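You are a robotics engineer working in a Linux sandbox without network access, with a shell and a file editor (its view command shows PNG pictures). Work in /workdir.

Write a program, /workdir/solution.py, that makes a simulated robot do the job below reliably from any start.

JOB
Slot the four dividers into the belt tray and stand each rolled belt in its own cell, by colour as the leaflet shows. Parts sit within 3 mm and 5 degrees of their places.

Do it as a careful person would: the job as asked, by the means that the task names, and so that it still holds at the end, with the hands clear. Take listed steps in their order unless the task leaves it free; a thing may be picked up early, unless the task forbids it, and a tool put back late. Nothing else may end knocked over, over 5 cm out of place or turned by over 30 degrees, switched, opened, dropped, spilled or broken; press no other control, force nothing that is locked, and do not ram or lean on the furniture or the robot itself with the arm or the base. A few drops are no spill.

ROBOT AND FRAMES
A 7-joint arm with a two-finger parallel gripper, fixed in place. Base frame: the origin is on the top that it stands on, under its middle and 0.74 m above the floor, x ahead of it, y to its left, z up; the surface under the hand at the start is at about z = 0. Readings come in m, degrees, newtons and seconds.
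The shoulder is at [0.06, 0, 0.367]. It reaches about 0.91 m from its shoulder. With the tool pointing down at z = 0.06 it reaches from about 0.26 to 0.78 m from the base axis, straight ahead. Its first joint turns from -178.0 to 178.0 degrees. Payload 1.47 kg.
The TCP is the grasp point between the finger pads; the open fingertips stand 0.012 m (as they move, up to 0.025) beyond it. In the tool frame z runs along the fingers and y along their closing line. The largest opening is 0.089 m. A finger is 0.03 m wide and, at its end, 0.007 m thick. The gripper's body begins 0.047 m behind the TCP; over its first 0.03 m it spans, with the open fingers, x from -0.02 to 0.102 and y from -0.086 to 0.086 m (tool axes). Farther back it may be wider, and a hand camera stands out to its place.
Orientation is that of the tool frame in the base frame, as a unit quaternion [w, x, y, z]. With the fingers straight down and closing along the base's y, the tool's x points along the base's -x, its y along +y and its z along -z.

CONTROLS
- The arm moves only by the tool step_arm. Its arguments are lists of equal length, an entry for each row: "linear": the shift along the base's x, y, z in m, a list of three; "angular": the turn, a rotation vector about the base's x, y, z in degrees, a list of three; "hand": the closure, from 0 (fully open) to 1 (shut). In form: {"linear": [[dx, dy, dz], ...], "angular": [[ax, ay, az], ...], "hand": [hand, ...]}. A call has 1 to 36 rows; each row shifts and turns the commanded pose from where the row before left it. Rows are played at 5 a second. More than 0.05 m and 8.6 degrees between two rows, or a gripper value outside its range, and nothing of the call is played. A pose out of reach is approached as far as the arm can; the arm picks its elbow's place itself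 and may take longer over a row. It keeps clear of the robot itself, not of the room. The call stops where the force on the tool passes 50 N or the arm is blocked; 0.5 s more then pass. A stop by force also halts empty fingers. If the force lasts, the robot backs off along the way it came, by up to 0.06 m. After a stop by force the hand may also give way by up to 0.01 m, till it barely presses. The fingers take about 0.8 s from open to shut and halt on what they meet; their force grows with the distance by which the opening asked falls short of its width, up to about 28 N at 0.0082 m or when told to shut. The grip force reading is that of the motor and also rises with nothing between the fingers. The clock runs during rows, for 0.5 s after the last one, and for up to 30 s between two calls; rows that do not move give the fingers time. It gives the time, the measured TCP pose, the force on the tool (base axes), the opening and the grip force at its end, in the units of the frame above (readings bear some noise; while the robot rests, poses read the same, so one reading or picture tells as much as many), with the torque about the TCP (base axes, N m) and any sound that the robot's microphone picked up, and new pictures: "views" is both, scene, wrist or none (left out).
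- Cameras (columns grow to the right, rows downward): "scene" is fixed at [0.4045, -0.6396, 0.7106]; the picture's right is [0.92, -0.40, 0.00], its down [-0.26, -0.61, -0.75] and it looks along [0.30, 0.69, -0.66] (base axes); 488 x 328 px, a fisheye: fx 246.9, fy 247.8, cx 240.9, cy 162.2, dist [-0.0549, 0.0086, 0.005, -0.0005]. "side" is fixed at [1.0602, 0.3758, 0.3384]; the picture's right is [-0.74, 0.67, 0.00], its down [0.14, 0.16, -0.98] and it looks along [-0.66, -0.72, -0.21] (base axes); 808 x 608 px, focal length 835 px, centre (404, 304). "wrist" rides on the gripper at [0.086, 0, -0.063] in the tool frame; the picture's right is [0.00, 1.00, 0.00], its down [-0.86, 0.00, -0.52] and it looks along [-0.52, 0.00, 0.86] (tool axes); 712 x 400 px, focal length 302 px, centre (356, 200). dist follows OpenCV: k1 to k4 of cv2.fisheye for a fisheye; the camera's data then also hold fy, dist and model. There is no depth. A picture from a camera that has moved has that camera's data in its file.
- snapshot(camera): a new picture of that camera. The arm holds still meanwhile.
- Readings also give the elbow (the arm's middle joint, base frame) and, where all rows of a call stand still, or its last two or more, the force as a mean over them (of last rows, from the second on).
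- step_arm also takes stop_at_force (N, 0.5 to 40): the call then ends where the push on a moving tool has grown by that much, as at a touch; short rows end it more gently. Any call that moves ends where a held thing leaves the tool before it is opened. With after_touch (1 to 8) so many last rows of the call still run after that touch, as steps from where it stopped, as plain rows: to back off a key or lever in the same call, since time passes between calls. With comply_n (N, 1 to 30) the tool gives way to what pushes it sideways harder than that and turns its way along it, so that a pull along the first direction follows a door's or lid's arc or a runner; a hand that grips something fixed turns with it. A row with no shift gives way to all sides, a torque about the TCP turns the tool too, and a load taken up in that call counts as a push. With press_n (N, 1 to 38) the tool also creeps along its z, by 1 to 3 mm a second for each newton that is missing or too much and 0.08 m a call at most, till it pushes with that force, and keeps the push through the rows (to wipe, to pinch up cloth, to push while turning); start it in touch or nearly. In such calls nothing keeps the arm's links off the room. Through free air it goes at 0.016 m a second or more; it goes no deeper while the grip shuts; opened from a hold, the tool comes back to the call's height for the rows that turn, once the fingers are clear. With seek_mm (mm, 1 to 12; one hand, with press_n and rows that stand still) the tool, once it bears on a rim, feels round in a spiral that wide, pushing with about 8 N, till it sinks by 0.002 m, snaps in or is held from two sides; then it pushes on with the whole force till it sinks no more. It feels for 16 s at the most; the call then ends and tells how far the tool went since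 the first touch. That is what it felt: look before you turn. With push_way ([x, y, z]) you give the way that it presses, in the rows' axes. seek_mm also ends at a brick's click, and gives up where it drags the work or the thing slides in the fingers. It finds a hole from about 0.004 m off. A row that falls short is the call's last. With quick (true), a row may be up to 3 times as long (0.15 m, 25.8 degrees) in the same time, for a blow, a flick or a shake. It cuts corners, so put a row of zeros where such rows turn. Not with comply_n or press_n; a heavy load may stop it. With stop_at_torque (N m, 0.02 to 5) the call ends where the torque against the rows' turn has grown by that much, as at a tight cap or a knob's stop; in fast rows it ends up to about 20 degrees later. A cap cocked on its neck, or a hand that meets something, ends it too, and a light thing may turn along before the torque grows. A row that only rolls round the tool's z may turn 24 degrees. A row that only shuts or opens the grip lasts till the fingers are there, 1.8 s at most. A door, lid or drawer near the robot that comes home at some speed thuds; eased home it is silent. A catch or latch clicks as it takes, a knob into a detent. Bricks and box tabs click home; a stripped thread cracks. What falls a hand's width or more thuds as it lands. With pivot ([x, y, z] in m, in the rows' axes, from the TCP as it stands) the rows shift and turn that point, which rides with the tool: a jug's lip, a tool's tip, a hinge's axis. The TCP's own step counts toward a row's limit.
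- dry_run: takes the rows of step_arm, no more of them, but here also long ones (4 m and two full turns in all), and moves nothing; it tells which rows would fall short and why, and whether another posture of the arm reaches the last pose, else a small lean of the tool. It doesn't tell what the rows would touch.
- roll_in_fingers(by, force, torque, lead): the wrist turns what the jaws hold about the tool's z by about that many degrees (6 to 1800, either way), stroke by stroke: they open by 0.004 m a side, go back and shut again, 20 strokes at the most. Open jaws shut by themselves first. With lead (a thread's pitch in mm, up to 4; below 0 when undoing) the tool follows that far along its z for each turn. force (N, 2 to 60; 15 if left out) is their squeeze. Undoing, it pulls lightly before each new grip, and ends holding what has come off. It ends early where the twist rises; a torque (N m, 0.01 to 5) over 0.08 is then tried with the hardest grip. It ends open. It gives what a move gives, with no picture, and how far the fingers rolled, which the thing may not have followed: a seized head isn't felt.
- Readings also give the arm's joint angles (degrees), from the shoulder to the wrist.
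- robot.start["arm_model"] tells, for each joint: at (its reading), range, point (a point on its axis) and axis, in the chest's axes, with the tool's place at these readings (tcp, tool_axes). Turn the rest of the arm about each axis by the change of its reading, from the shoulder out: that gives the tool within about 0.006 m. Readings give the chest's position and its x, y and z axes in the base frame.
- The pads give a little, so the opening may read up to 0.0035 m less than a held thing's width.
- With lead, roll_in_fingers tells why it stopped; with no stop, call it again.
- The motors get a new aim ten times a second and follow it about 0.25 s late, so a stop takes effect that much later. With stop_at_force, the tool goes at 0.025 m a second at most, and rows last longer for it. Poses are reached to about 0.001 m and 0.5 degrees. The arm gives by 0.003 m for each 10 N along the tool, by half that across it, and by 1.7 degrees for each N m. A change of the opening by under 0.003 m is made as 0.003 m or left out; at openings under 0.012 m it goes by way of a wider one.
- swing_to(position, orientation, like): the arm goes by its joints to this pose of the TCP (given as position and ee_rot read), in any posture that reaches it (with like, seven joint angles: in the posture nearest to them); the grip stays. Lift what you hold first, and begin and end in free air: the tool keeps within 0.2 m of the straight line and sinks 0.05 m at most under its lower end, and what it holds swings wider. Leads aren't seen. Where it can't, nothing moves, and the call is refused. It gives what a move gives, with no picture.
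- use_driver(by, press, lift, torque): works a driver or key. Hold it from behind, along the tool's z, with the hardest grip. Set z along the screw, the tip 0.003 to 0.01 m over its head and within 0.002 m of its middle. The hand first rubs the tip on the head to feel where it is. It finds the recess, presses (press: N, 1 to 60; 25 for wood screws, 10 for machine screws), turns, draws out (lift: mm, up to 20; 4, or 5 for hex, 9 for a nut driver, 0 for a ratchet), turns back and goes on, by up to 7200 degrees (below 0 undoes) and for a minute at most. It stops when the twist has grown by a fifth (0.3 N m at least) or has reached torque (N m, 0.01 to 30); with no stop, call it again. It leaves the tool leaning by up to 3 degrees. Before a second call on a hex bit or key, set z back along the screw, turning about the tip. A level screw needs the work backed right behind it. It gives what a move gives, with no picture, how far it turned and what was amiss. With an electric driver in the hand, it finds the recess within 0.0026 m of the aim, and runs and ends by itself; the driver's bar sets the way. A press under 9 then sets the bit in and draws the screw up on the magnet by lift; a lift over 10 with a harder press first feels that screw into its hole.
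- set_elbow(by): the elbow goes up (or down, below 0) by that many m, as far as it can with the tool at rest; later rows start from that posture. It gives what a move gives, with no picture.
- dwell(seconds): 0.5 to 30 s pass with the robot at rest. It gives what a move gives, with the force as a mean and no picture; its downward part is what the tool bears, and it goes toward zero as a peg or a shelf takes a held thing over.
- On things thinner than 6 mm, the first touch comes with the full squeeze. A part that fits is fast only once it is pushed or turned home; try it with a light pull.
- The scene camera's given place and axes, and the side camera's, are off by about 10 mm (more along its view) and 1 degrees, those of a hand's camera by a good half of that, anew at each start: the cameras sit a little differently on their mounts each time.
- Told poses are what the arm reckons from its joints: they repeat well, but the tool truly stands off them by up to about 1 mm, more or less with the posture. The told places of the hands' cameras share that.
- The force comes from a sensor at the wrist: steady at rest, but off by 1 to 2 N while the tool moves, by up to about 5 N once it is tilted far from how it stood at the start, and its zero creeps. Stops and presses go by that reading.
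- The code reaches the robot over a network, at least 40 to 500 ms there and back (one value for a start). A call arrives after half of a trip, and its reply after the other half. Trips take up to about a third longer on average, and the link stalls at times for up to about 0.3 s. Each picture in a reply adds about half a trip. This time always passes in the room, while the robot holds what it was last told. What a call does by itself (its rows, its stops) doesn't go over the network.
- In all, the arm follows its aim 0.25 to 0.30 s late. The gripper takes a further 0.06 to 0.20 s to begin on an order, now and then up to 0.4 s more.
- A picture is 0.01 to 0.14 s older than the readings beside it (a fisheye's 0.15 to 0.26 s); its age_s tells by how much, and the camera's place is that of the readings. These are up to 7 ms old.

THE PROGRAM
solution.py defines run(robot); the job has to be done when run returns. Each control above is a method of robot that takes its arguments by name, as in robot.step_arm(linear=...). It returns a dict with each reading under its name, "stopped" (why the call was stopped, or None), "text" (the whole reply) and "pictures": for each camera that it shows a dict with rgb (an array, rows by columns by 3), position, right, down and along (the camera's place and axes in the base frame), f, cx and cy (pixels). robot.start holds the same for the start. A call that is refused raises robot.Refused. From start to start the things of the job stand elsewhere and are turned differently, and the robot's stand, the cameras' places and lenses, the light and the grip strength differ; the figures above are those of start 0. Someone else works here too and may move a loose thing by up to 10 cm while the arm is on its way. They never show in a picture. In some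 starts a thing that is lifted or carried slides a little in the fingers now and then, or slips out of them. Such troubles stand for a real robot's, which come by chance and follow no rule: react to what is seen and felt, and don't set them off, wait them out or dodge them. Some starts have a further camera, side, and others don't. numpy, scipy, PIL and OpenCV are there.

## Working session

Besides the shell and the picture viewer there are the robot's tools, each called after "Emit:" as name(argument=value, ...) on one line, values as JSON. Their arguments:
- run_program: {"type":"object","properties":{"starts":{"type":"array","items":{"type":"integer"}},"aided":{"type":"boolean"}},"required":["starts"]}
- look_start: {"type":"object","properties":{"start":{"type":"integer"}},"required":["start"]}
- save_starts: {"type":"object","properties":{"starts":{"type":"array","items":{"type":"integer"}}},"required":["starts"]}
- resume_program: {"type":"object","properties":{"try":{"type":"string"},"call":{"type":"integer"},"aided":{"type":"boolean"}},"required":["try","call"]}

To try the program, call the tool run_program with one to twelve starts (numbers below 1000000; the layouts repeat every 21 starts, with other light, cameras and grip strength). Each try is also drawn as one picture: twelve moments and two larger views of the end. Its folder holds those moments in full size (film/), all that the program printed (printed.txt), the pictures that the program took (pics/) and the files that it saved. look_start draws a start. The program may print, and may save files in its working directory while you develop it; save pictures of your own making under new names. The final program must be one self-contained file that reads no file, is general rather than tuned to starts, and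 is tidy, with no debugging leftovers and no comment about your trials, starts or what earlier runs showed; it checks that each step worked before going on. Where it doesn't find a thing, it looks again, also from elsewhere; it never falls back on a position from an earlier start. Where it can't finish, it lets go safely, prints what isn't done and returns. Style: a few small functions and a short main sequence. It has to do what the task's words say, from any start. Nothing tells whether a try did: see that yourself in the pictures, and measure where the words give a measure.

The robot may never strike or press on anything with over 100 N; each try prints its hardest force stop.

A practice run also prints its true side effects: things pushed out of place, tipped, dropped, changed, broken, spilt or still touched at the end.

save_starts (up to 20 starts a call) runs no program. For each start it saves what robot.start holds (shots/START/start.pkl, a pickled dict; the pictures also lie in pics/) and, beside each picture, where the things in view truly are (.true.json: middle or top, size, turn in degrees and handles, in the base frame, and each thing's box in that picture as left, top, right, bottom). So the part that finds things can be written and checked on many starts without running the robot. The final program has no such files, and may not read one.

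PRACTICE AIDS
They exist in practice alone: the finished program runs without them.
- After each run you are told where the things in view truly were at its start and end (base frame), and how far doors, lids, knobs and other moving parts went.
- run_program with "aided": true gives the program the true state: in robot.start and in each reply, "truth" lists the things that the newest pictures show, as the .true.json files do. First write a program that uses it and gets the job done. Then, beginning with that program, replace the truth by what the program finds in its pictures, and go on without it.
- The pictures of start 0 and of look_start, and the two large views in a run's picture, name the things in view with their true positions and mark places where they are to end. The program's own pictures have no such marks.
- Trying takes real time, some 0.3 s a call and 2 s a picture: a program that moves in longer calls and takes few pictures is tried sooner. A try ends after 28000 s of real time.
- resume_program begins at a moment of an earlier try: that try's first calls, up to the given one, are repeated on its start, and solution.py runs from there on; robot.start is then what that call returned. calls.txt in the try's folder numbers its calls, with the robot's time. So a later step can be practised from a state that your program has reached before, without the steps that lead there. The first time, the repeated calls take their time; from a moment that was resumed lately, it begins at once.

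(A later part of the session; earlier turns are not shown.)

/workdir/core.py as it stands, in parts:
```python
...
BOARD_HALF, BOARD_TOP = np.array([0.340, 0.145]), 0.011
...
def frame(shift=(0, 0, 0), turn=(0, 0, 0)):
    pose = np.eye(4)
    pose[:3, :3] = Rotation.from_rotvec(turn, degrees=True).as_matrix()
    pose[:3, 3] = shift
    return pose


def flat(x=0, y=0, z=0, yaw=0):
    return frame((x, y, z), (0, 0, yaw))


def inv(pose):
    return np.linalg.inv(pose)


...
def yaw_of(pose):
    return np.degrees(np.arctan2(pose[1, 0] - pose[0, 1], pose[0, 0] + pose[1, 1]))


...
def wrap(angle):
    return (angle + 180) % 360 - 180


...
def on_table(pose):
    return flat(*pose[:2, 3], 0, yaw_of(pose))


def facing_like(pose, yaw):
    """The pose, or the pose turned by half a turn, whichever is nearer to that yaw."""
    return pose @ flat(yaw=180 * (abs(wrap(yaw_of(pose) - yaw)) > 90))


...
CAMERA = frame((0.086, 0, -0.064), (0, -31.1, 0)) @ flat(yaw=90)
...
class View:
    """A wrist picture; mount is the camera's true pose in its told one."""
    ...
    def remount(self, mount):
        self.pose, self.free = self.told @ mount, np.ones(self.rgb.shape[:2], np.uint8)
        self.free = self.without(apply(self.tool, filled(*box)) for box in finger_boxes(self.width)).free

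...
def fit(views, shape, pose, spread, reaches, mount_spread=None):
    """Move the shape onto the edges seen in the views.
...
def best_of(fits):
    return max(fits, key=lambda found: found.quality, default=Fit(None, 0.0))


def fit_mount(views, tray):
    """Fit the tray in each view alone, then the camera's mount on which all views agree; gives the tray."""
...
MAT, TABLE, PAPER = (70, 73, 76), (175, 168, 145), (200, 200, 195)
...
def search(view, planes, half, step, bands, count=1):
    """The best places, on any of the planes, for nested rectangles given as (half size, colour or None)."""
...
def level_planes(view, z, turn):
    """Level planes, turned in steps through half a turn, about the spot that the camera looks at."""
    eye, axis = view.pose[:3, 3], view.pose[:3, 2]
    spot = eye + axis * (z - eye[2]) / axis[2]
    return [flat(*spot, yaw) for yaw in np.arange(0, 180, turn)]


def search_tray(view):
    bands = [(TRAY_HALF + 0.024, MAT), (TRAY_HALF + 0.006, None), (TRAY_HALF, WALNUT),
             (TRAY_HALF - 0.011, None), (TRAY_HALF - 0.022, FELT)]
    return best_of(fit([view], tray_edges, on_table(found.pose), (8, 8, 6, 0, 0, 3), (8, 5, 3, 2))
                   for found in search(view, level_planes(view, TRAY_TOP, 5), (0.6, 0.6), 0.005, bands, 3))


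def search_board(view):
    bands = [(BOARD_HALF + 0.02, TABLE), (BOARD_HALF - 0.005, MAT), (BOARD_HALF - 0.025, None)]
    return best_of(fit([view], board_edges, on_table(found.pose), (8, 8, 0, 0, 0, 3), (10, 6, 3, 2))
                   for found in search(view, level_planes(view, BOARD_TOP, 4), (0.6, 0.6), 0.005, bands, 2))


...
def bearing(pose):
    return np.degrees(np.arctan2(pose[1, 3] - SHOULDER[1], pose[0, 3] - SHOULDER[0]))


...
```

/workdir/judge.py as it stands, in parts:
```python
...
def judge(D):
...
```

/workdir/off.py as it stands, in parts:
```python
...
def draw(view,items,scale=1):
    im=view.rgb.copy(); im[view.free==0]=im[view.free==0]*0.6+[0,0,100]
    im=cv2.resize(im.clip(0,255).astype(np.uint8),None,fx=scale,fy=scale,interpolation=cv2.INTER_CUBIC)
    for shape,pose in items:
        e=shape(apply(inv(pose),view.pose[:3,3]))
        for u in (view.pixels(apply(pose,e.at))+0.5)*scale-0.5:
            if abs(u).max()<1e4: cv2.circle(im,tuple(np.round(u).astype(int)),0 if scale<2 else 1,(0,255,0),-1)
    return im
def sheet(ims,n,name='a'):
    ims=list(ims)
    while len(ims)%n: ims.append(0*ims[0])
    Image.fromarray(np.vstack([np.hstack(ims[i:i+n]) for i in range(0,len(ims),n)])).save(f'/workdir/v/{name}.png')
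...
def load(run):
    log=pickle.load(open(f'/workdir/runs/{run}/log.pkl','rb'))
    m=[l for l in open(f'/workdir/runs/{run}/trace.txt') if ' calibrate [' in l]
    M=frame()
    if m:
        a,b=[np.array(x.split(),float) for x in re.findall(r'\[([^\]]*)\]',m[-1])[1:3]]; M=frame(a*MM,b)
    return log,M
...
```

Emit:
run_program(starts=[516,517,518,519,520,521,522,523,524,525,526,527])

```text
start 516: the program ran to its end; ended at 596 s after 353 calls; force stops 0; side effects: none; picture: runs/024_start516/film.png
truly, at the start (base frame, m): long divider middle [0.42, -0.395, 0.025], turned 180.0 degrees; short divider middle [0.61, -0.345, 0.025], turned -90.0 degrees; short divider middle [0.66, -0.345, 0.025], turned -90.0 degrees; short divider middle [0.71, -0.345, 0.025], turned -90.0 degrees; purple belt roll middle [0.215, -0.288, 0.029], turned 120.0 degrees; brown belt roll middle [0.707, -0.131, 0.025], turned -21.0 degrees; red belt roll middle [0.213, -0.37, 0.029], turned 171.0 degrees; yellow belt roll middle [0.181, -0.198, 0.029], turned 97.0 degrees; blue belt roll middle [0.652, -0.22, 0.029], turned 18.0 degrees; green belt roll middle [0.114, -0.274, 0.029], turned -112.0 degrees; white belt roll middle [0.135, -0.378, 0.029], turned 102.0 degrees; belt tray middle [0.42, -0.255, 0.028], turned 180.0 degrees; belt board middle [0.42, -0.29, 0.01], turned 180.0 degrees; leaflet middle [0.42, -0.535, 0.133], turned 180.0 degrees
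truly, at the end (base frame, m): long divider middle [0.42, -0.255, 0.031], turned 180.0 degrees; short divider middle [0.49, -0.255, 0.031], turned 90.0 degrees; short divider middle [0.421, -0.255, 0.031], turned -90.0 degrees; short divider middle [0.352, -0.255, 0.031], turned -90.0 degrees; purple belt roll middle [0.524, -0.287, 0.035], turned 119.0 degrees; brown belt roll middle [0.454, -0.287, 0.035], turned 120.0 degrees; red belt roll middle [0.386, -0.287, 0.035], turned 119.0 degrees; yellow belt roll middle [0.317, -0.288, 0.035], turned 119.0 degrees; blue belt roll middle [0.524, -0.219, 0.035], turned 120.0 degrees; green belt roll middle [0.454, -0.219, 0.035], turned 118.0 degrees; white belt roll middle [0.386, -0.219, 0.035], turned 120.0 degrees; belt tray middle [0.42, -0.255, 0.028], turned 180.0 degrees; belt board middle [0.42, -0.29, 0.01], turned 180.0 degrees; leaflet middle [0.42, -0.535, 0.133], turned 180.0 degrees
Going on, as the green belt has moved.

start 517: the program ran to its end; ended at 948 s after 490 calls; force stops 0; side effects: none; picture: runs/024_start517/film.png
truly, at the start (base frame, m): long divider middle [0.395, 0.42, 0.025], turned -90.0 degrees; short divider middle [0.345, 0.61, 0.025], turned 0.0 degrees; short divider middle [0.345, 0.66, 0.025], turned 0.0 degrees; short divider middle [0.345, 0.71, 0.025], turned 0.0 degrees; purple belt roll middle [0.273, 0.23, 0.029], turned -8.0 degrees; brown belt roll middle [0.163, 0.726, 0.029], turned -113.0 degrees; red belt roll middle [0.379, 0.231, 0.029], turned 41.0 degrees; yellow belt roll middle [0.198, 0.181, 0.029], turned -173.0 degrees; blue belt roll middle [0.174, 0.616, 0.029], turned 61.0 degrees; green belt roll middle [0.228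, 0.105, 0.029], turned -70.0 degrees; white belt roll middle [0.324, 0.103, 0.029], turned 27.0 degrees; belt tray middle [0.255, 0.42, 0.028], turned -90.0 degrees; belt board middle [0.29, 0.42, 0.01], turned -90.0 degrees
truly, at the end (base frame, m): long divider middle [0.255, 0.42, 0.031], turned -90.0 degrees; short divider middle [0.255, 0.489, 0.031], turned 0.0 degrees; short divider middle [0.255, 0.42, 0.031], turned 0.0 degrees; short divider middle [0.255, 0.351, 0.031], turned 0.0 degrees; purple belt roll middle [0.288, 0.524, 0.035], turned -150.0 degrees; brown belt roll middle [0.288, 0.455, 0.035], turned -153.0 degrees; red belt roll middle [0.288, 0.386, 0.035], turned -152.0 degrees; yellow belt roll middle [0.287, 0.317, 0.035], turned -153.0 degrees; blue belt roll middle [0.219, 0.523, 0.035], turned -151.0 degrees; green belt roll middle [0.219, 0.455, 0.035], turned -153.0 degrees; white belt roll middle [0.218, 0.385, 0.035], turned -151.0 degrees; belt tray middle [0.255, 0.42, 0.028], turned -90.0 degrees; belt board middle [0.29, 0.42, 0.01], turned -90.0 degrees; leaflet middle [0.535, 0.42, 0.133], turned -90.0 degrees
Going on, as the brown belt slipped out.
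Going on, as the brown belt isn't in its place yet.
Going on, as the brown belt isn't in its place yet.
Going on, as the yellow belt isn't in its place yet.
Going on, as the white belt slipped out.
Going on, as the fingers missed the blue belt.

start 518: the program ran to its end; ended at 744 s after 396 calls; force stops 0; side effects: none; picture: runs/024_start518/film.png
truly, at the start (base frame, m): long divider middle [0.395, 0.37, 0.025], turned -90.0 degrees; short divider middle [0.345, 0.56, 0.025], turned 0.0 degrees; short divider middle [0.345, 0.61, 0.025], turned 0.0 degrees; short divider middle [0.345, 0.66, 0.025], turned 0.0 degrees; purple belt roll middle [0.288, 0.165, 0.029], turned -150.0 degrees; brown belt roll middle [0.208, 0.654, 0.029], turned -125.0 degrees; red belt roll middle [0.378, 0.17, 0.029], turned -156.0 degrees; yellow belt roll middle [0.198, 0.131, 0.029], turned -173.0 degrees; blue belt roll middle [0.175, 0.575, 0.029], turned -173.0 degrees; green belt roll middle [0.288, 0.079, 0.029], turned -130.0 degrees; white belt roll middle [0.412, 0.095, 0.029], turned 89.0 degrees; belt tray middle [0.255, 0.37, 0.028], turned -90.0 degrees; belt board middle [0.29, 0.37, 0.01], turned -90.0 degrees; leaflet middle [0.535, 0.37, 0.133], turned -90.0 degrees
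truly, at the end (base frame, m): long divider middle [0.255, 0.37, 0.031], turned -90.0 degrees; short divider middle [0.255, 0.439, 0.031], turned 0.0 degrees; short divider middle [0.255, 0.37, 0.031], turned 0.0 degrees; short divider middle [0.255, 0.301, 0.031], turned 0.0 degrees; purple belt roll middle [0.287, 0.473, 0.035], turned -148.0 degrees; brown belt roll middle [0.287, 0.405, 0.035], turned -150.0 degrees; red belt roll middle [0.287, 0.335, 0.035], turned -148.0 degrees; yellow belt roll middle [0.288, 0.267, 0.035], turned -153.0 degrees; blue belt roll middle [0.219, 0.473, 0.035], turned -151.0 degrees; green belt roll middle [0.219, 0.404, 0.035], turned -154.0 degrees; white belt roll middle [0.218, 0.335, 0.035], turned -152.0 degrees; belt tray middle [0.255, 0.37, 0.028], turned -90.0 degrees; belt board middle [0.29, 0.37, 0.01], turned -90.0 degrees; leaflet middle [0.535, 0.37, 0.133], turned -90.0 degrees
Going on, as the right short divider slipped out.
Going on, as the brown belt slipped out.
Going on, as the brown belt isn't in its place yet.

start 519: the program ran to its end; ended at 502 s after 321 calls; force stops 0; side effects: none; picture: runs/024_start519/film.png
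truly, at the start (base frame, m): long divider middle [0.395, 0.42, 0.025], turned -90.0 degrees; short divider middle [0.345, 0.61, 0.025], turned 0.0 degrees; short divider middle [0.345, 0.66, 0.025], turned 0.0 degrees; short divider middle [0.345, 0.71, 0.025], turned 0.0 degrees; purple belt roll middle [0.288, 0.215, 0.029], turned -150.0 degrees; brown belt roll middle [0.189, 0.694, 0.029], turned 92.0 degrees; red belt roll middle [0.369, 0.233, 0.029], turned -170.0 degrees; yellow belt roll middle [0.198, 0.181, 0.029], turned -173.0 degrees; blue belt roll middle [0.148, 0.616, 0.029], turned -79.0 degrees; green belt roll middle [0.288, 0.129, 0.029], turned -130.0 degrees; white belt roll middle [0.388, 0.106, 0.029], turned -177.0 degrees; leaflet middle [0.543, 0.37, 0.133], turned -92.0 degrees; belt board middle [0.29, 0.42, 0.01], turned -90.0 degrees; belt tray middle [0.255, 0.42, 0.028], turned -90.0 degrees
truly, at the end (base frame, m): long divider middle [0.255, 0.42, 0.031], turned -90.0 degrees; short divider middle [0.255, 0.489, 0.031], turned 0.0 degrees; short divider middle [0.256, 0.42, 0.031], turned 0.0 degrees; short divider middle [0.255, 0.351, 0.031], turned 0.0 degrees; purple belt roll middle [0.287, 0.524, 0.035], turned -150.0 degrees; brown belt roll middle [0.287, 0.455, 0.035], turned -150.0 degrees; red belt roll middle [0.287, 0.386, 0.035], turned -150.0 degrees; yellow belt roll middle [0.287, 0.317, 0.035], turned -151.0 degrees; blue belt roll middle [0.219, 0.523, 0.035], turned -149.0 degrees; green belt roll middle [0.22, 0.454, 0.035], turned -150.0 degrees; white belt roll middle [0.218, 0.386, 0.035], turned -151.0 degrees; belt tray middle [0.255, 0.42, 0.028], turned -90.0 degrees; belt board middle [0.29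, 0.42, 0.01], turned -90.0 degrees; leaflet middle [0.543, 0.37, 0.133], turned -92.0 degrees

start 520: the program ran to its end; ended at 725 s after 418 calls; force stops 0; side effects: none; picture: runs/024_start520/film.png
truly, at the start (base frame, m): long divider middle [0.395, 0.42, 0.025], turned -90.0 degrees; short divider middle [0.345, 0.61, 0.025], turned 0.0 degrees; short divider middle [0.345, 0.66, 0.025], turned 0.0 degrees; short divider middle [0.345, 0.71, 0.025], turned 0.0 degrees; purple belt roll middle [0.288, 0.215, 0.029], turned -150.0 degrees; brown belt roll middle [0.151, 0.713, 0.029], turned 69.0 degrees; red belt roll middle [0.378, 0.22, 0.029], turned -156.0 degrees; yellow belt roll middle [0.198, 0.181, 0.029], turned -173.0 degrees; blue belt roll middle [0.203, 0.619, 0.029], turned -138.0 degrees; green belt roll middle [0.255, 0.103, 0.029], turned -10.0 degrees; white belt roll middle [0.378, 0.135, 0.029], turned -168.0 degrees; leaflet middle [0.537, 0.371, 0.133], turned -91.0 degrees
truly, at the end (base frame, m): long divider middle [0.258, 0.421, 0.031], turned -89.0 degrees; short divider middle [0.257, 0.49, 0.031], turned 1.0 degrees; short divider middle [0.258, 0.421, 0.031], turned 1.0 degrees; short divider middle [0.259, 0.352, 0.031], turned -179.0 degrees; purple belt roll middle [0.288, 0.525, 0.035], turned -150.0 degrees; brown belt roll middle [0.29, 0.456, 0.035], turned -151.0 degrees; red belt roll middle [0.29, 0.387, 0.035], turned -150.0 degrees; yellow belt roll middle [0.292, 0.318, 0.035], turned -150.0 degrees; blue belt roll middle [0.219, 0.524, 0.035], turned -150.0 degrees; green belt roll middle [0.22, 0.455, 0.035], turned -150.0 degrees; white belt roll middle [0.221, 0.386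, 0.035], turned -150.0 degrees; belt tray middle [0.258, 0.42, 0.028], turned -89.0 degrees; belt board middle [0.29, 0.42, 0.01], turned -90.0 degrees; leaflet middle [0.537, 0.371, 0.133], turned -91.0 degrees
Going on, as the board isn't to be seen.
Going on, as the right short divider doesn't go in.
Going on, as the fingers missed the blue belt.

start 521: the program ran to its end; ended at 942 s after 459 calls; force stops 0; side effects: none; picture: runs/024_start521/film.png
truly, at the start (base frame, m): long divider middle [0.395, 0.37, 0.025], turned -90.0 degrees; short divider middle [0.345, 0.56, 0.025], turned 0.0 degrees; short divider middle [0.345, 0.61, 0.025], turned 0.0 degrees; short divider middle [0.345, 0.66, 0.025], turned 0.0 degrees; purple belt roll middle [0.289, 0.182, 0.029], turned -2.0 degrees; brown belt roll middle [0.168, 0.676, 0.029], turned -71.0 degrees; red belt roll middle [0.381, 0.15, 0.029], turned 175.0 degrees; yellow belt roll middle [0.198, 0.131, 0.029], turned -173.0 degrees; blue belt roll middle [0.21, 0.56, 0.029], turned 77.0 degrees; green belt roll middle [0.277, 0.111, 0.029], turned -14.0 degrees; white belt roll middle [0.388, 0.056, 0.029], turned 21.0 degrees; leaflet middle [0.542, 0.384, 0.133], turned -88.0 degrees
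truly, at the end (base frame, m): long divider middle [0.255, 0.37, 0.031], turned -90.0 degrees; short divider middle [0.255, 0.439, 0.031], turned 0.0 degrees; short divider middle [0.255, 0.37, 0.031], turned 0.0 degrees; short divider middle [0.255, 0.301, 0.031], turned 0.0 degrees; purple belt roll middle [0.287, 0.473, 0.035], turned -148.0 degrees; brown belt roll middle [0.288, 0.405, 0.035], turned -152.0 degrees; red belt roll middle [0.288, 0.336, 0.035], turned -153.0 degrees; yellow belt roll middle [0.288, 0.268, 0.035], turned -149.0 degrees; blue belt roll middle [0.22, 0.473, 0.035], turned -151.0 degrees; green belt roll middle [0.219, 0.405, 0.035], turned -151.0 degrees; white belt roll middle [0.218, 0.335, 0.035], turned -153.0 degrees; belt tray middle [0.255, 0.37, 0.028], turned -90.0 degrees; belt board middle [0.29, 0.37, 0.01], turned -90.0 degrees; leaflet middle [0.543, 0.384, 0.133], turned -88.0 degrees
Going on, as the red belt slipped out.
Going on, as the red belt isn't in its place yet.
Going on, as the red belt isn't in its place yet.

start 522: the program ran to its end; ended at 604 s after 338 calls; force stops 0; side effects: none; picture: runs/024_start522/film.png
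truly, at the start (base frame, m): long divider middle [0.42, -0.395, 0.025], turned 180.0 degrees; short divider middle [0.61, -0.345, 0.025], turned -90.0 degrees; short divider middle [0.66, -0.345, 0.025], turned -90.0 degrees; short divider middle [0.71, -0.345, 0.025], turned -90.0 degrees; purple belt roll middle [0.215, -0.288, 0.029], turned 120.0 degrees; brown belt roll middle [0.721, -0.135, 0.026], turned 6.0 degrees; red belt roll middle [0.22, -0.378, 0.029], turned 114.0 degrees; yellow belt roll middle [0.181, -0.198, 0.029], turned 97.0 degrees; blue belt roll middle [0.628, -0.186, 0.029], turned -102.0 degrees; green belt roll middle [0.123, -0.322, 0.029], turned 177.0 degrees; white belt roll middle [0.122, -0.414, 0.029], turned 52.0 degrees; belt tray middle [0.42, -0.255, 0.028], turned 180.0 degrees; belt board middle [0.42, -0.29, 0.01], turned 180.0 degrees; leaflet middle [0.42, -0.535, 0.133], turned 180.0 degrees
truly, at the end (base frame, m): long divider middle [0.42, -0.255, 0.031], turned -180.0 degrees; short divider middle [0.489, -0.255, 0.031], turned 90.0 degrees; short divider middle [0.42, -0.255, 0.031], turned -90.0 degrees; short divider middle [0.351, -0.255, 0.031], turned -90.0 degrees; purple belt roll middle [0.524, -0.288, 0.035], turned 119.0 degrees; brown belt roll middle [0.456, -0.288, 0.035], turned 121.0 degrees; red belt roll middle [0.386, -0.289, 0.035], turned 121.0 degrees; yellow belt roll middle [0.317, -0.289, 0.035], turned 121.0 degrees; blue belt roll middle [0.524, -0.219, 0.035], turned 119.0 degrees; green belt roll middle [0.455, -0.22, 0.035], turned 119.0 degrees; white belt roll middle [0.386, -0.219, 0.035], turned 120.0 degrees; belt tray middle [0.42, -0.255, 0.028], turned 180.0 degrees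; belt board middle [0.42, -0.29, 0.01], turned 180.0 degrees; leaflet middle [0.42, -0.535, 0.133], turned 180.0 degrees
Going on, as the red belt has moved.

start 523: the program ran to its end; ended at 539 s after 302 calls; force stops 0; side effects: none; picture: runs/024_start523/film.png
truly, at the start (base frame, m): long divider middle [0.395, 0.37, 0.025], turned -90.0 degrees; short divider middle [0.345, 0.56, 0.025], turned 0.0 degrees; short divider middle [0.345, 0.61, 0.025], turned 0.0 degrees; short divider middle [0.345, 0.66, 0.025], turned 0.0 degrees; purple belt roll middle [0.288, 0.165, 0.029], turned -150.0 degrees; brown belt roll middle [0.165, 0.667, 0.029], turned -56.0 degrees; red belt roll middle [0.378, 0.17, 0.029], turned -156.0 degrees; yellow belt roll middle [0.198, 0.131, 0.029], turned -173.0 degrees; blue belt roll middle [0.203, 0.569, 0.029], turned -138.0 degrees; green belt roll middle [0.273, 0.067, 0.029], turned 131.0 degrees; white belt roll middle [0.378, 0.085, 0.029], turned -168.0 degrees; belt tray middle [0.255, 0.37, 0.028], turned -90.0 degrees; belt board middle [0.29, 0.37, 0.01], turned -90.0 degrees
truly, at the end (base frame, m): long divider middle [0.255, 0.37, 0.031], turned -90.0 degrees; short divider middle [0.255, 0.439, 0.031], turned 0.0 degrees; short divider middle [0.255, 0.37, 0.031], turned 0.0 degrees; short divider middle [0.255, 0.301, 0.031], turned 0.0 degrees; purple belt roll middle [0.287, 0.474, 0.035], turned -151.0 degrees; brown belt roll middle [0.287, 0.404, 0.035], turned -154.0 degrees; red belt roll middle [0.287, 0.335, 0.035], turned -151.0 degrees; yellow belt roll middle [0.288, 0.268, 0.035], turned -149.0 degrees; blue belt roll middle [0.218, 0.473, 0.035],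 turned -151.0 degrees; green belt roll middle [0.219, 0.404, 0.035], turned -151.0 degrees; white belt roll middle [0.218, 0.335, 0.035], turned -151.0 degrees; belt tray middle [0.255, 0.37, 0.028], turned -90.0 degrees; belt board middle [0.29, 0.37, 0.01], turned -90.0 degrees; leaflet middle [0.543, 0.356, 0.133], turned -92.0 degrees

start 524: the program ran to its end; ended at 581 s after 311 calls; force stops 0; side effects: none; picture: runs/024_start524/film.png
truly, at the start (base frame, m): long divider middle [0.395, 0.42, 0.025], turned -90.0 degrees; short divider middle [0.345, 0.61, 0.025], turned 0.0 degrees; short divider middle [0.345, 0.66, 0.025], turned 0.0 degrees; short divider middle [0.345, 0.71, 0.025], turned 0.0 degrees; purple belt roll middle [0.288, 0.215, 0.029], turned -150.0 degrees; brown belt roll middle [0.175, 0.7, 0.029], turned 172.0 degrees; red belt roll middle [0.378, 0.22, 0.029], turned -156.0 degrees; yellow belt roll middle [0.213, 0.232, 0.029], turned 83.0 degrees; blue belt roll middle [0.163, 0.623, 0.029], turned 157.0 degrees; green belt roll middle [0.288, 0.129, 0.029], turned -130.0 degrees; white belt roll middle [0.38, 0.105, 0.029], turned -169.0 degrees; belt tray middle [0.255, 0.42, 0.028], turned -90.0 degrees; belt board middle [0.29, 0.42, 0.01], turned -90.0 degrees
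truly, at the end (base frame, m): long divider middle [0.255, 0.42, 0.031], turned -90.0 degrees; short divider middle [0.255, 0.489, 0.031], turned 0.0 degrees; short divider middle [0.255, 0.42, 0.031], turned 0.0 degrees; short divider middle [0.255, 0.351, 0.031], turned 0.0 degrees; purple belt roll middle [0.287, 0.523, 0.035], turned -151.0 degrees; brown belt roll middle [0.288, 0.454, 0.035], turned -151.0 degrees; red belt roll middle [0.287, 0.385, 0.035], turned -152.0 degrees; yellow belt roll middle [0.287, 0.316, 0.035], turned -152.0 degrees; blue belt roll middle [0.219, 0.523, 0.035], turned -152.0 degrees; green belt roll middle [0.219, 0.454, 0.035], turned -152.0 degrees; white belt roll middle [0.217, 0.385, 0.035], turned -151.0 degrees; belt tray middle [0.255, 0.42, 0.028], turned -90.0 degrees; belt board middle [0.29, 0.42, 0.01], turned -90.0 degrees; leaflet middle [0.535, 0.42, 0.133], turned -90.0 degrees

start 525: the program ran to its end; ended at 629 s after 344 calls; force stops 0; side effects: none; picture: runs/024_start525/film.png
truly, at the start (base frame, m): long divider middle [0.42, -0.395, 0.025], turned 180.0 degrees; short divider middle [0.61, -0.345, 0.025], turned -90.0 degrees; short divider middle [0.66, -0.345, 0.025], turned -90.0 degrees; short divider middle [0.71, -0.345, 0.025], turned -90.0 degrees; purple belt roll middle [0.215, -0.288, 0.029], turned 120.0 degrees; brown belt roll middle [0.715, -0.181, 0.029], turned 24.0 degrees; red belt roll middle [0.238, -0.386, 0.029], turned -169.0 degrees; yellow belt roll middle [0.181, -0.198, 0.029], turned 97.0 degrees; blue belt roll middle [0.611, -0.167, 0.029], turned -173.0 degrees; green belt roll middle [0.105, -0.299, 0.029], turned 130.0 degrees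; white belt roll middle [0.135, -0.397, 0.029], turned -110.0 degrees; leaflet middle [0.42, -0.535, 0.133], turned -180.0 degrees
truly, at the end (base frame, m): long divider middle [0.42, -0.255, 0.031], turned 180.0 degrees; short divider middle [0.49, -0.255, 0.031], turned 90.0 degrees; short divider middle [0.421, -0.255, 0.031], turned -90.0 degrees; short divider middle [0.351, -0.255, 0.031], turned -90.0 degrees; purple belt roll middle [0.523, -0.287, 0.035], turned 119.0 degrees; brown belt roll middle [0.455, -0.288, 0.035], turned 119.0 degrees; red belt roll middle [0.386, -0.288, 0.035], turned 119.0 degrees; yellow belt roll middle [0.317, -0.288, 0.035], turned 120.0 degrees; blue belt roll middle [0.525, -0.219, 0.035], turned 118.0 degrees; green belt roll middle [0.455, -0.219, 0.035], turned 116.0 degrees; white belt roll middle [0.386, -0.219, 0.035], turned 118.0 degrees; belt tray middle [0.42, -0.255, 0.028], turned -180.0 degrees; belt board middle [0.42, -0.29, 0.01], turned 180.0 degrees; leaflet middle [0.42, -0.535, 0.133], turned -180.0 degrees
Going on, as the fingers missed the yellow belt.
Going on, as the fingers missed the yellow belt.

start 526: the program ran to its end; ended at 619 s after 343 calls; force stops 0; side effects: none; picture: runs/024_start526/film.png
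truly, at the start (base frame, m): long divider middle [0.395, 0.37, 0.025], turned -90.0 degrees; short divider middle [0.345, 0.56, 0.025], turned 0.0 degrees; short divider middle [0.345, 0.61, 0.025], turned 0.0 degrees; short divider middle [0.345, 0.66, 0.025], turned 0.0 degrees; purple belt roll middle [0.282, 0.159, 0.029], turned 121.0 degrees; brown belt roll middle [0.208, 0.654, 0.029], turned -125.0 degrees; red belt roll middle [0.373, 0.155, 0.029], turned 177.0 degrees; yellow belt roll middle [0.198, 0.131, 0.029], turned -173.0 degrees; blue belt roll middle [0.171, 0.569, 0.029], turned -2.0 degrees; green belt roll middle [0.267, 0.07, 0.029], turned -173.0 degrees; white belt roll middle [0.378, 0.085, 0.029], turned -168.0 degrees; leaflet middle [0.535, 0.37, 0.133], turned -90.0 degrees; belt tray middle [0.255, 0.37, 0.028], turned -90.0 degrees; belt board middle [0.29, 0.37, 0.01], turned -90.0 degrees
truly, at the end (base frame, m): long divider middle [0.255, 0.37, 0.031], turned -90.0 degrees; short divider middle [0.255, 0.439, 0.031], turned 0.0 degrees; short divider middle [0.254, 0.37, 0.031], turned 0.0 degrees; short divider middle [0.254, 0.301, 0.031], turned 0.0 degrees; purple belt roll middle [0.289, 0.474, 0.035], turned -150.0 degrees; brown belt roll middle [0.288, 0.405, 0.035], turned -150.0 degrees; red belt roll middle [0.288, 0.336, 0.035], turned -150.0 degrees; yellow belt roll middle [0.288, 0.267, 0.035], turned -150.0 degrees; blue belt roll middle [0.219, 0.473, 0.035], turned -151.0 degrees; green belt roll middle [0.219, 0.405, 0.035], turned -150.0 degrees; white belt roll middle [0.218, 0.336, 0.035], turned -151.0 degrees; belt tray middle [0.255, 0.37, 0.028], turned -90.0 degrees; belt board middle [0.29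, 0.37, 0.01], turned -90.0 degrees; leaflet middle [0.535, 0.37, 0.133], turned -90.0 degrees
Going on, as the blue belt slipped out.

start 527: the program ran to its end; ended at 497 s after 313 calls; force stops 0; side effects: none; picture: runs/024_start527/film.png
truly, at the start (base frame, m): long divider middle [0.42, -0.395, 0.025], turned 180.0 degrees; short divider middle [0.61, -0.345, 0.025], turned -90.0 degrees; short divider middle [0.66, -0.345, 0.025], turned -90.0 degrees; short divider middle [0.71, -0.345, 0.025], turned -90.0 degrees; purple belt roll middle [0.215, -0.288, 0.029], turned 120.0 degrees; brown belt roll middle [0.721, -0.132, 0.025], turned -77.0 degrees; red belt roll middle [0.22, -0.378, 0.029], turned 114.0 degrees; yellow belt roll middle [0.181, -0.198, 0.029], turned 97.0 degrees; blue belt roll middle [0.619, -0.203, 0.029], turned 132.0 degrees; green belt roll middle [0.103, -0.248, 0.029], turned 97.0 degrees; white belt roll middle [0.147, -0.367, 0.029], turned -103.0 degrees; belt tray middle [0.42, -0.255, 0.028], turned 180.0 degrees; belt board middle [0.42, -0.29, 0.01], turned 180.0 degrees; leaflet middle [0.471, -0.536, 0.133], turned -180.0 degrees
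truly, at the end (base frame, m): long divider middle [0.421, -0.255, 0.031], turned 180.0 degrees; short divider middle [0.49, -0.256, 0.031], turned 90.0 degrees; short divider middle [0.421, -0.255, 0.031], turned -90.0 degrees; short divider middle [0.352, -0.256, 0.031], turned -90.0 degrees; purple belt roll middle [0.524, -0.288, 0.035], turned 120.0 degrees; brown belt roll middle [0.455, -0.287, 0.035], turned 121.0 degrees; red belt roll middle [0.387, -0.287, 0.035], turned 120.0 degrees; yellow belt roll middle [0.317, -0.289, 0.035], turned 120.0 degrees; blue belt roll middle [0.524, -0.218, 0.035], turned 120.0 degrees; green belt roll middle [0.455, -0.22, 0.035], turned 120.0 degrees; white belt roll middle [0.386, -0.218, 0.035], turned 120.0 degrees; belt tray middle [0.421, -0.255, 0.028], turned 180.0 degrees; belt board middle [0.42, -0.29, 0.01], turned 180.0 degrees; leaflet middle [0.471, -0.536, 0.133], turned -180.0 degrees
```

```bash
cd /workdir; cat > judge2.py <<'E'
from judge import judge
print()
judge({516:"420 -255 180|420 -255 180|490 -255 90|421 -255 -90|352 -255 -90|524 -287 119|454 -287 120|386 -287 119|317 -288 119|524 -219 120|454 -219 118|386 -219 120",
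517:"255 420 -90|255 420 -90|255 489 0|255 420 0|255 351 0|288 524 -150|288 455 -153|288 386 -152|287 317 -153|219 523 -151|219 455 -153|218 385 -151",
518:"255 370 -90|255 370 -90|255 439 0|255 370 0|255 301 0|287 473 -148|287 405 -150|287 335 -148|288 267 -153|219 473 -151|219 404 -154|218 335 -152",
519:"255 420 -90|255 420 -90|255 489 0|256 420 0|255 351 0|287 524 -150|287 455 -150|287 386 -150|287 317 -151|219 523 -149|220 454 -150|218 386 -151",
520:"258 420 -89|258 421 -89|257 490 1|258 421 1|259 352 -179|288 525 -150|290 456 -151|290 387 -150|292 318 -150|219 524 -150|220 455 -150|221 386 -150",
521:"255 370 -90|255 370 -90|255 439 0|255 370 0|255 301 0|287 473 -148|288 405 -152|288 336 -153|288 268 -149|220 473 -151|219 405 -151|218 335 -153",
522:"420 -255 180|420 -255 180|489 -255 90|420 -255 -90|351 -255 -90|524 -288 119|456 -288 121|386 -289 121|317 -289 121|524 -219 119|455 -220 119|386 -219 120",
523:"255 370 -90|255 370 -90|255 439 0|255 370 0|255 301 0|287 474 -151|287 404 -154|287 335 -151|288 268 -149|218 473 -151|219 404 -151|218 335 -151",
524:"255 420 -90|255 420 -90|255 489 0|255 420 0|255 351 0|287 523 -151|288 454 -151|287 385 -152|287 316 -152|219 523 -152|219 454 -152|217 385 -151",
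525:"420 -255 180|420 -255 180|490 -255 90|421 -255 -90|351 -255 -90|523 -287 119|455 -288 119|386 -288 119|317 -288 120|525 -219 118|455 -219 116|386 -219 118",
526:"255 370 -90|255 370 -90|255 439 0|254 370 0|254 301 0|289 474 -150|288 405 -150|288 336 -150|288 267 -150|219 473 -151|219 405 -150|218 336 -151",
527:"421 -255 180|421 -255 180|490 -256 90|421 -255 -90|352 -256 -90|524 -288 120|455 -287 121|387 -287 120|317 -289 120|524 -218 120|455 -220 120|386 -218 120"})
E
python judge2.py | tail -13; cat runs/02[34]_start*/printed.txt | sed 's/Going on, as //; s/\(purple\|brown\|red\|yellow\|blue\|green\|white\) belt/BELT/; s/\(left\|middle\|right\) short/short/' | sort | uniq -c | sort -rn; echo "tries with slips:"; grep -l slipped runs/02[34]_start*/printed.txt | wc -l; grep -c "Not done" runs/02[34]_start*/printed.txt | grep -v ":0"; cmp solution.py core.py && echo same; grep -n "open(\|pickle\|truth\|import " solution.py
```

```text
516 div 1.0 mm  roll axis 1.3 mm  roll box-centre 2.5 mm  turn 1
517 div 0.0 mm  roll axis 1.3 mm  roll box-centre 2.5 mm  turn 2
518 div 0.0 mm  roll axis 1.3 mm  roll box-centre 2.5 mm  turn 3
519 div 1.0 mm  roll axis 1.8 mm  roll box-centre 2.5 mm  turn 2
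520 div 1.0 mm  roll axis 1.8 mm  roll box-centre 3.3 mm  turn 1
521 div 0.0 mm  roll axis 2.2 mm  roll box-centre 2.5 mm  turn 3
522 div 0.0 mm  roll axis 2.2 mm  roll box-centre 2.1 mm  turn 2
523 div 0.0 mm  roll axis 2.2 mm  roll box-centre 2.5 mm  turn 3
524 div 0.0 mm  roll axis 1.1 mm  roll box-centre 3.5 mm  turn 1
525 div 1.0 mm  roll axis 2.1 mm  roll box-centre 2.5 mm  turn 3
526 div 1.0 mm  roll axis 2.1 mm  roll box-centre 2.5 mm  turn 1
527 div 1.0 mm  roll axis 1.8 mm  roll box-centre 2.5 mm  turn 2
mean axis offset [-0.7   0.47] sd [0.62 0.69]
     16 the BELT slipped out.
     15 the BELT isn't in its place yet.
      9 the fingers missed the BELT.
      5 the BELT has moved.
      2 the short divider slipped out.
      2 the short divider doesn't go in.
      1 the long divider doesn't go in.
      1 the board isn't to be seen.
tries with slips:
11
same
7:from collections import namedtuple
8:from contextlib import suppress
9:from copy import copy
10:from functools import cache
11:from itertools import chain, islice, product
13:import cv2
14:import numpy as np
15:from scipy.optimize import least_squares, linear_sum_assignment
16:from scipy.spatial.transform import Rotation
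```

View /workdir/runs/024_start520/film.png

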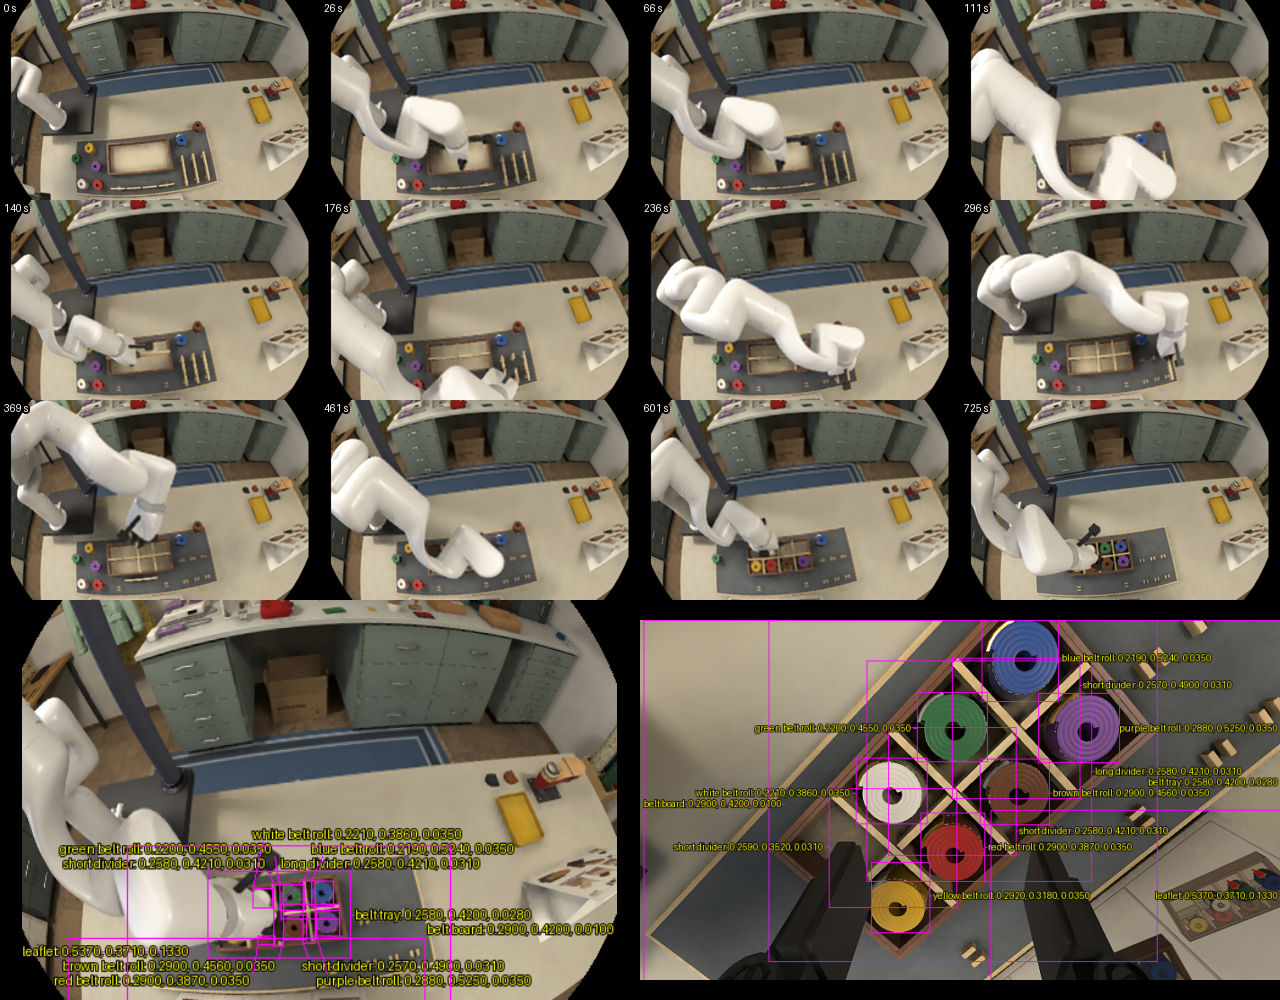

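```bash
cd /workdir && ls runs/024_start520/pics | head -14; head -c 900 runs/024_start520/pics/$(ls runs/024_start520/pics | grep json | sed -n 4p); echo; head -30 runs/024_start520/calls.txt | cut -c1-150; grep -n "stop" runs/024_start525/calls.txt | cut -c1-200 | head -30; cat off.py | head -50
```

```text
000_scene.json
000_scene.png
000_side.json
000_side.png
000_wrist.json
000_wrist.png
002_wrist.json
002_wrist.png
005_wrist.json
005_wrist.png
009_wrist.json
009_wrist.png
012_wrist.json
012_wrist.png
{"position": [0.535, 0.1604, 0.4942], "right": [0.3201, -0.9474, -0.0015], "down": [-0.9419, -0.3184, 0.1073], "along": [-0.1022, -0.033, -0.9942], "f": 302.2, "cx": 356.0, "cy": 200.0, "age_s": 0.038}
1 3.5 s swing_to
2 4.5 s step_arm
3 8.4 s swing_to
4 10.1 s step_arm
5 11.5 s dry_run
6 15.1 s step_arm
7 16.0 s step_arm
8 16.3 s dry_run
9 18.6 s step_arm
10 19.5 s step_arm
11 20.6 s step_arm
12 21.8 s set_elbow
13 22.0 s dry_run
14 25.6 s step_arm
15 26.5 s step_arm
16 27.6 s step_arm
17 27.8 s dry_run
18 31.3 s step_arm
19 32.2 s step_arm
20 46.0 s step_arm
21 49.4 s swing_to
22 50.4 s step_arm
23 51.7 s dry_run
24 55.3 s step_arm
25 56.2 s step_arm
26 56.5 s dry_run
27 58.8 s step_arm
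28 59.8 s step_arm
29 60.8 s step_arm
30 62.0 s set_elbow
import pickle,sys,time
from core import *
from PIL import Image
np.set_printoptions(suppress=True,precision=2,linewidth=200)
def tagged(run):
    log=pickle.load(open(f'/workdir/runs/{run}/log.pkl','rb'))
    truth={}
    for n,k,r in log:
        for t in r.get('truth',[]): truth[t['name'] if t['name']!='short divider' else 's%.2f%.2f'%tuple(t['centre'][:2])]=t
    return [(r['tag'],r) for n,k,r in log if r.get('tag')],truth
def draw(view,items,scale=1):
    im=view.rgb.copy(); im[view.free==0]=im[view.free==0]*0.6+[0,0,100]
    im=cv2.resize(im.clip(0,255).astype(np.uint8),None,fx=scale,fy=scale,interpolation=cv2.INTER_CUBIC)
    for shape,pose in items:
        e=shape(apply(inv(pose),view.pose[:3,3]))
        for u in (view.pixels(apply(pose,e.at))+0.5)*scale-0.5:
            if abs(u).max()<1e4: cv2.circle(im,tuple(np.round(u).astype(int)),0 if scale<2 else 1,(0,255,0),-1)
    return im
def sheet(ims,n,name='a'):
    ims=list(ims)
    while len(ims)%n: ims.append(0*ims[0])
    Image.fromarray(np.vstack([np.hstack(ims[i:i+n]) for i in range(0,len(ims),n)])).save(f'/workdir/v/{name}.png')
def err(pose,t):
    return np.r_[(pose[:2,3]-t['centre'][:2])*1000,wrap(2*(yaw_of(pose)-t['yaw']))/2]
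import re,glob,os
def load(run):
    log=pickle.load(open(f'/workdir/runs/{run}/log.pkl','rb'))
    m=[l for l in open(f'/workdir/runs/{run}/trace.txt') if ' calibrate [' in l]
    M=frame()
    if m:
        a,b=[np.array(x.split(),float) for x in re.findall(r'\[([^\]]*)\]',m[-1])[1:3]]; M=frame(a*MM,b)
    return log,M
def thing(r,name): return [t for t in r['truth'] if name in t['name']]
def roll_pose(t): return flat(*t['centre'][:2],round(t['centre'][2]+0.0172,3),t['yaw'])@flat(-0.002,0.0008)
def crop(v,items,point,half=70,scale=3):
    im=draw(v,items,scale); u=(v.pixels(point)*scale).astype(int); h=half*scale
    im=cv2.copyMakeBorder(im,h,h,h,h,0); u=u.clip(0,np.array([712,400])*scale)
    return im[u[1]:u[1]+2*h,u[0]:u[0]+2*h]
def bench_at(run,call):
    """The bench as saved at or before that call, with the log."""
    log,M=load(run); St=pickle.load(open(f'/workdir/runs/{run}/states.pkl','rb')); d=dict(St[max(k for k in St if k<=call)])
    b=Bench(None); b.parts+=[Roll(n,cell) for n,cell in zip(['purple','brown','red','yellow',None,'white','green','blue'],CELLS) if n]
    for p,(n,pose,astray) in zip(b.parts,d.pop('parts')): p.pose,p.astray=pose,astray
    b.__dict__.update(d); b.views=lambda *ids:[View(log[i][2],d['mount']) for i in ids]; b.log=log
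    b.part=lambda key:[p for p in b.parts if key in p.name][0]
    return b
```

```bash
cd /workdir && cat > t44.py <<'E'
from off import *
import json
def pview(f,mount=frame()):
    j=json.load(open(f[:-4]+'.json')); j['rgb']=np.array(Image.open(f).convert('RGB'))
    R=np.column_stack([j[n] for n in ('right','down','along')]); cam=frame(j['position'],Rotation.from_matrix(R).as_rotvec(degrees=True))
    tool=cam@inv(CAMERA)
    return View(dict(pictures=dict(wrist=j),position=tool[:3,3],gripper_width=0.0887),mount)
def overview(run):
    fs=sorted(glob.glob(f'runs/{run}/pics/*_wrist.png'))[1:]
    for i,f in enumerate(fs):
        t=search_tray(pview(f))
        if t.quality>0.55: break
    vs=[pview(f) for f in fs[i+1:i+5]]
    tray=facing_like(on_table(t.pose),bearing(t.pose)-90)
    found=fit_mount(vs,tray); vs[0].remount(inv(vs[0].told)@vs[0].pose)
    return vs[0],found
if __name__=='__main__':
    v,found=overview('024_start520'); print(found.quality,found.pose[:3,3])
    bands=[(BOARD_HALF+0.02,TABLE),(BOARD_HALF-0.005,MAT),(BOARD_HALF-0.025,None)]
    items=[]
    for c in search(v,level_planes(v,BOARD_TOP,4),(0.6,0.6),0.005,bands,4):
        f=fit([v],board_edges,on_table(c.pose),(8,8,0,0,0,3),(10,6,3,2)); print(c.pose[:3,3]*1000,yaw_of(c.pose),c.quality,'->',f.pose[:3,3]*1000,yaw_of(f.pose),f.quality); items.append((board_edges,f.pose))
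    f=fit([v],board_edges,flat(.29,.42,0,-90),(8,8,0,0,0,3),(10,6,3,2)); print('from truth',f.pose[:3,3]*1000,yaw_of(f.pose),f.quality)
    sheet([draw(v,items[:1])],1)
E
OMP_NUM_THREADS=1 python t44.py
```

```text
0.8841711051173037 [0.25 0.42 0.  ]
[296.22 422.59  11.  ] 88.0 0.3784609 -> [294.94 420.73   0.  ] 88.94739955360095 0.33299931443363884
[294.65 377.62  11.  ] 88.0 0.31428018 -> [292.77 375.59   0.  ] 88.65067528624226 0.2488015396478722
[292.73 322.65  11.  ] 88.0 0.3096738 -> [292.85 324.97   0.  ] 88.41064465004621 0.24062879547963575
[290.99 272.68  11.  ] 88.0 0.3087897 -> [291.7  276.27   0.  ] 88.43055946506833 0.26808047408990554
from truth [288.2  420.34   0.  ] -90.04049149012909 0.5880694899068544
```

View /workdir/v/a.png

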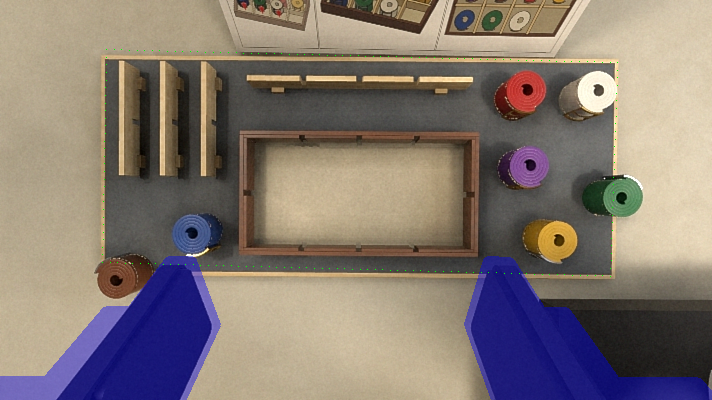

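```bash
cd /workdir && cat > t45.py <<'E'
from t44 import *
TRUE=[(420,-290,180),(290,370,-90),(502,92,-135),(290,420,-90),(290,320,-90)]
def new_board(view):
    bands = [(BOARD_HALF + 0.02, TABLE), (BOARD_HALF - 0.005, MAT), (BOARD_HALF - 0.025, None)]
    rough = search(view, level_planes(view, BOARD_TOP, 4), (0.6, 0.6), 0.005, bands, 2)
    return best_of(fit([view], board_edges, on_table(found.pose) @ flat(0, aside, 0, turn), (8, 8, 0, 0, 0, 3), (10, 6, 3, 2))
                   for found, aside, turn in product(rough, (0, -0.008, 0.008), (0, -2, 2)))
def e(f):
    if f.pose is None: return 'NONE'
    t=min(TRUE,key=lambda t:np.hypot(*(f.pose[:2,3]*1000-t[:2])))
    return 'q%.2f d%.1f a%.1f'%(f.quality,np.hypot(*(f.pose[:2,3]*1000-t[:2])),wrap(2*(yaw_of(f.pose)-t[2]))/2)
runs=sorted(os.path.basename(d) for d in glob.glob('runs/02[34]_start*'))[int(sys.argv[1])::2]
out={}
for run in runs:
    v,found=overview(run); out[run]=(v,found)
    bands = [(BOARD_HALF + 0.02, TABLE), (BOARD_HALF - 0.005, MAT), (BOARD_HALF - 0.025, None)]
    s=search(v, level_planes(v, BOARD_TOP, 4), (0.6, 0.6), 0.005, bands, 1)
    print(run[-3:],'tray q%.2f'%found.quality,'search %.2f'%(s[0].quality if s else 0),'| old',e(search_board(v)),'| new',e(new_board(v)),flush=True)
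pickle.dump(out,open(f'over{sys.argv[1]}.pkl','wb'))
E
(OMP_NUM_THREADS=1 python t45.py 0 > o0.txt 2>&1 &  OMP_NUM_THREADS=1 python t45.py 1 > o1.txt 2>&1; wait); sort o0.txt o1.txt
```

```text
504 tray q0.88 search 0.41 | old q0.55 d2.5 a0.1 | new q0.55 d2.5 a0.1
505 tray q0.82 search 0.44 | old q0.50 d3.7 a0.1 | new q0.50 d3.6 a0.0
506 tray q0.84 search 0.39 | old q0.53 d2.7 a0.1 | new q0.53 d2.7 a0.1
507 tray q0.90 search 0.38 | old q0.60 d0.8 a0.0 | new q0.62 d0.6 a0.1
508 tray q0.91 search 0.39 | old q0.60 d1.2 a-0.0 | new q0.60 d1.1 a0.0
509 tray q0.91 search 0.36 | old q0.66 d0.8 a0.1 | new q0.66 d0.8 a0.1
510 tray q0.86 search 0.45 | old q0.58 d0.6 a0.1 | new q0.58 d0.6 a0.1
511 tray q0.90 search 0.41 | old q0.51 d1.6 a-0.0 | new q0.51 d1.6 a-0.0
512 tray q0.85 search 0.35 | old q0.54 d1.9 a-0.0 | new q0.54 d1.9 a-0.0
513 tray q0.91 search 0.44 | old q0.61 d1.3 a-0.1 | new q0.62 d1.2 a-0.2
514 tray q0.90 search 0.45 | old q0.57 d1.4 a0.3 | new q0.57 d1.4 a0.3
515 tray q0.92 search 0.47 | old q0.57 d1.6 a-0.0 | new q0.57 d1.6 a-0.0
516 tray q0.92 search 0.42 | old q0.66 d0.9 a0.1 | new q0.66 d0.9 a0.1
517 tray q0.89 search 0.42 | old q0.55 d2.6 a-0.1 | new q0.55 d2.6 a-0.1
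518 tray q0.89 search 0.46 | old q0.53 d0.8 a0.2 | new q0.53 d0.8 a0.2
519 tray q0.92 search 0.46 | old q0.58 d2.4 a0.2 | new q0.58 d2.4 a0.2
520 tray q0.88 search 0.38 | old q0.33 d5.0 a-1.1 | new q0.59 d1.8 a-0.0
521 tray q0.88 search 0.43 | old q0.54 d1.9 a0.1 | new q0.54 d1.9 a0.1
522 tray q0.90 search 0.46 | old q0.52 d1.9 a-0.1 | new q0.52 d1.9 a-0.1
523 tray q0.92 search 0.40 | old q0.61 d1.0 a-0.1 | new q0.61 d1.0 a-0.1
524 tray q0.90 search 0.44 | old q0.61 d1.4 a-0.1 | new q0.61 d1.4 a-0.1
525 tray q0.91 search 0.40 | old q0.62 d0.5 a-0.0 | new q0.62 d0.5 a-0.0
526 tray q0.87 search 0.43 | old q0.54 d2.1 a-0.0 | new q0.54 d2.1 a-0.0
527 tray q0.90 search 0.44 | old q0.55 d0.6 a-0.0 | new q0.55 d0.6 a-0.0
```

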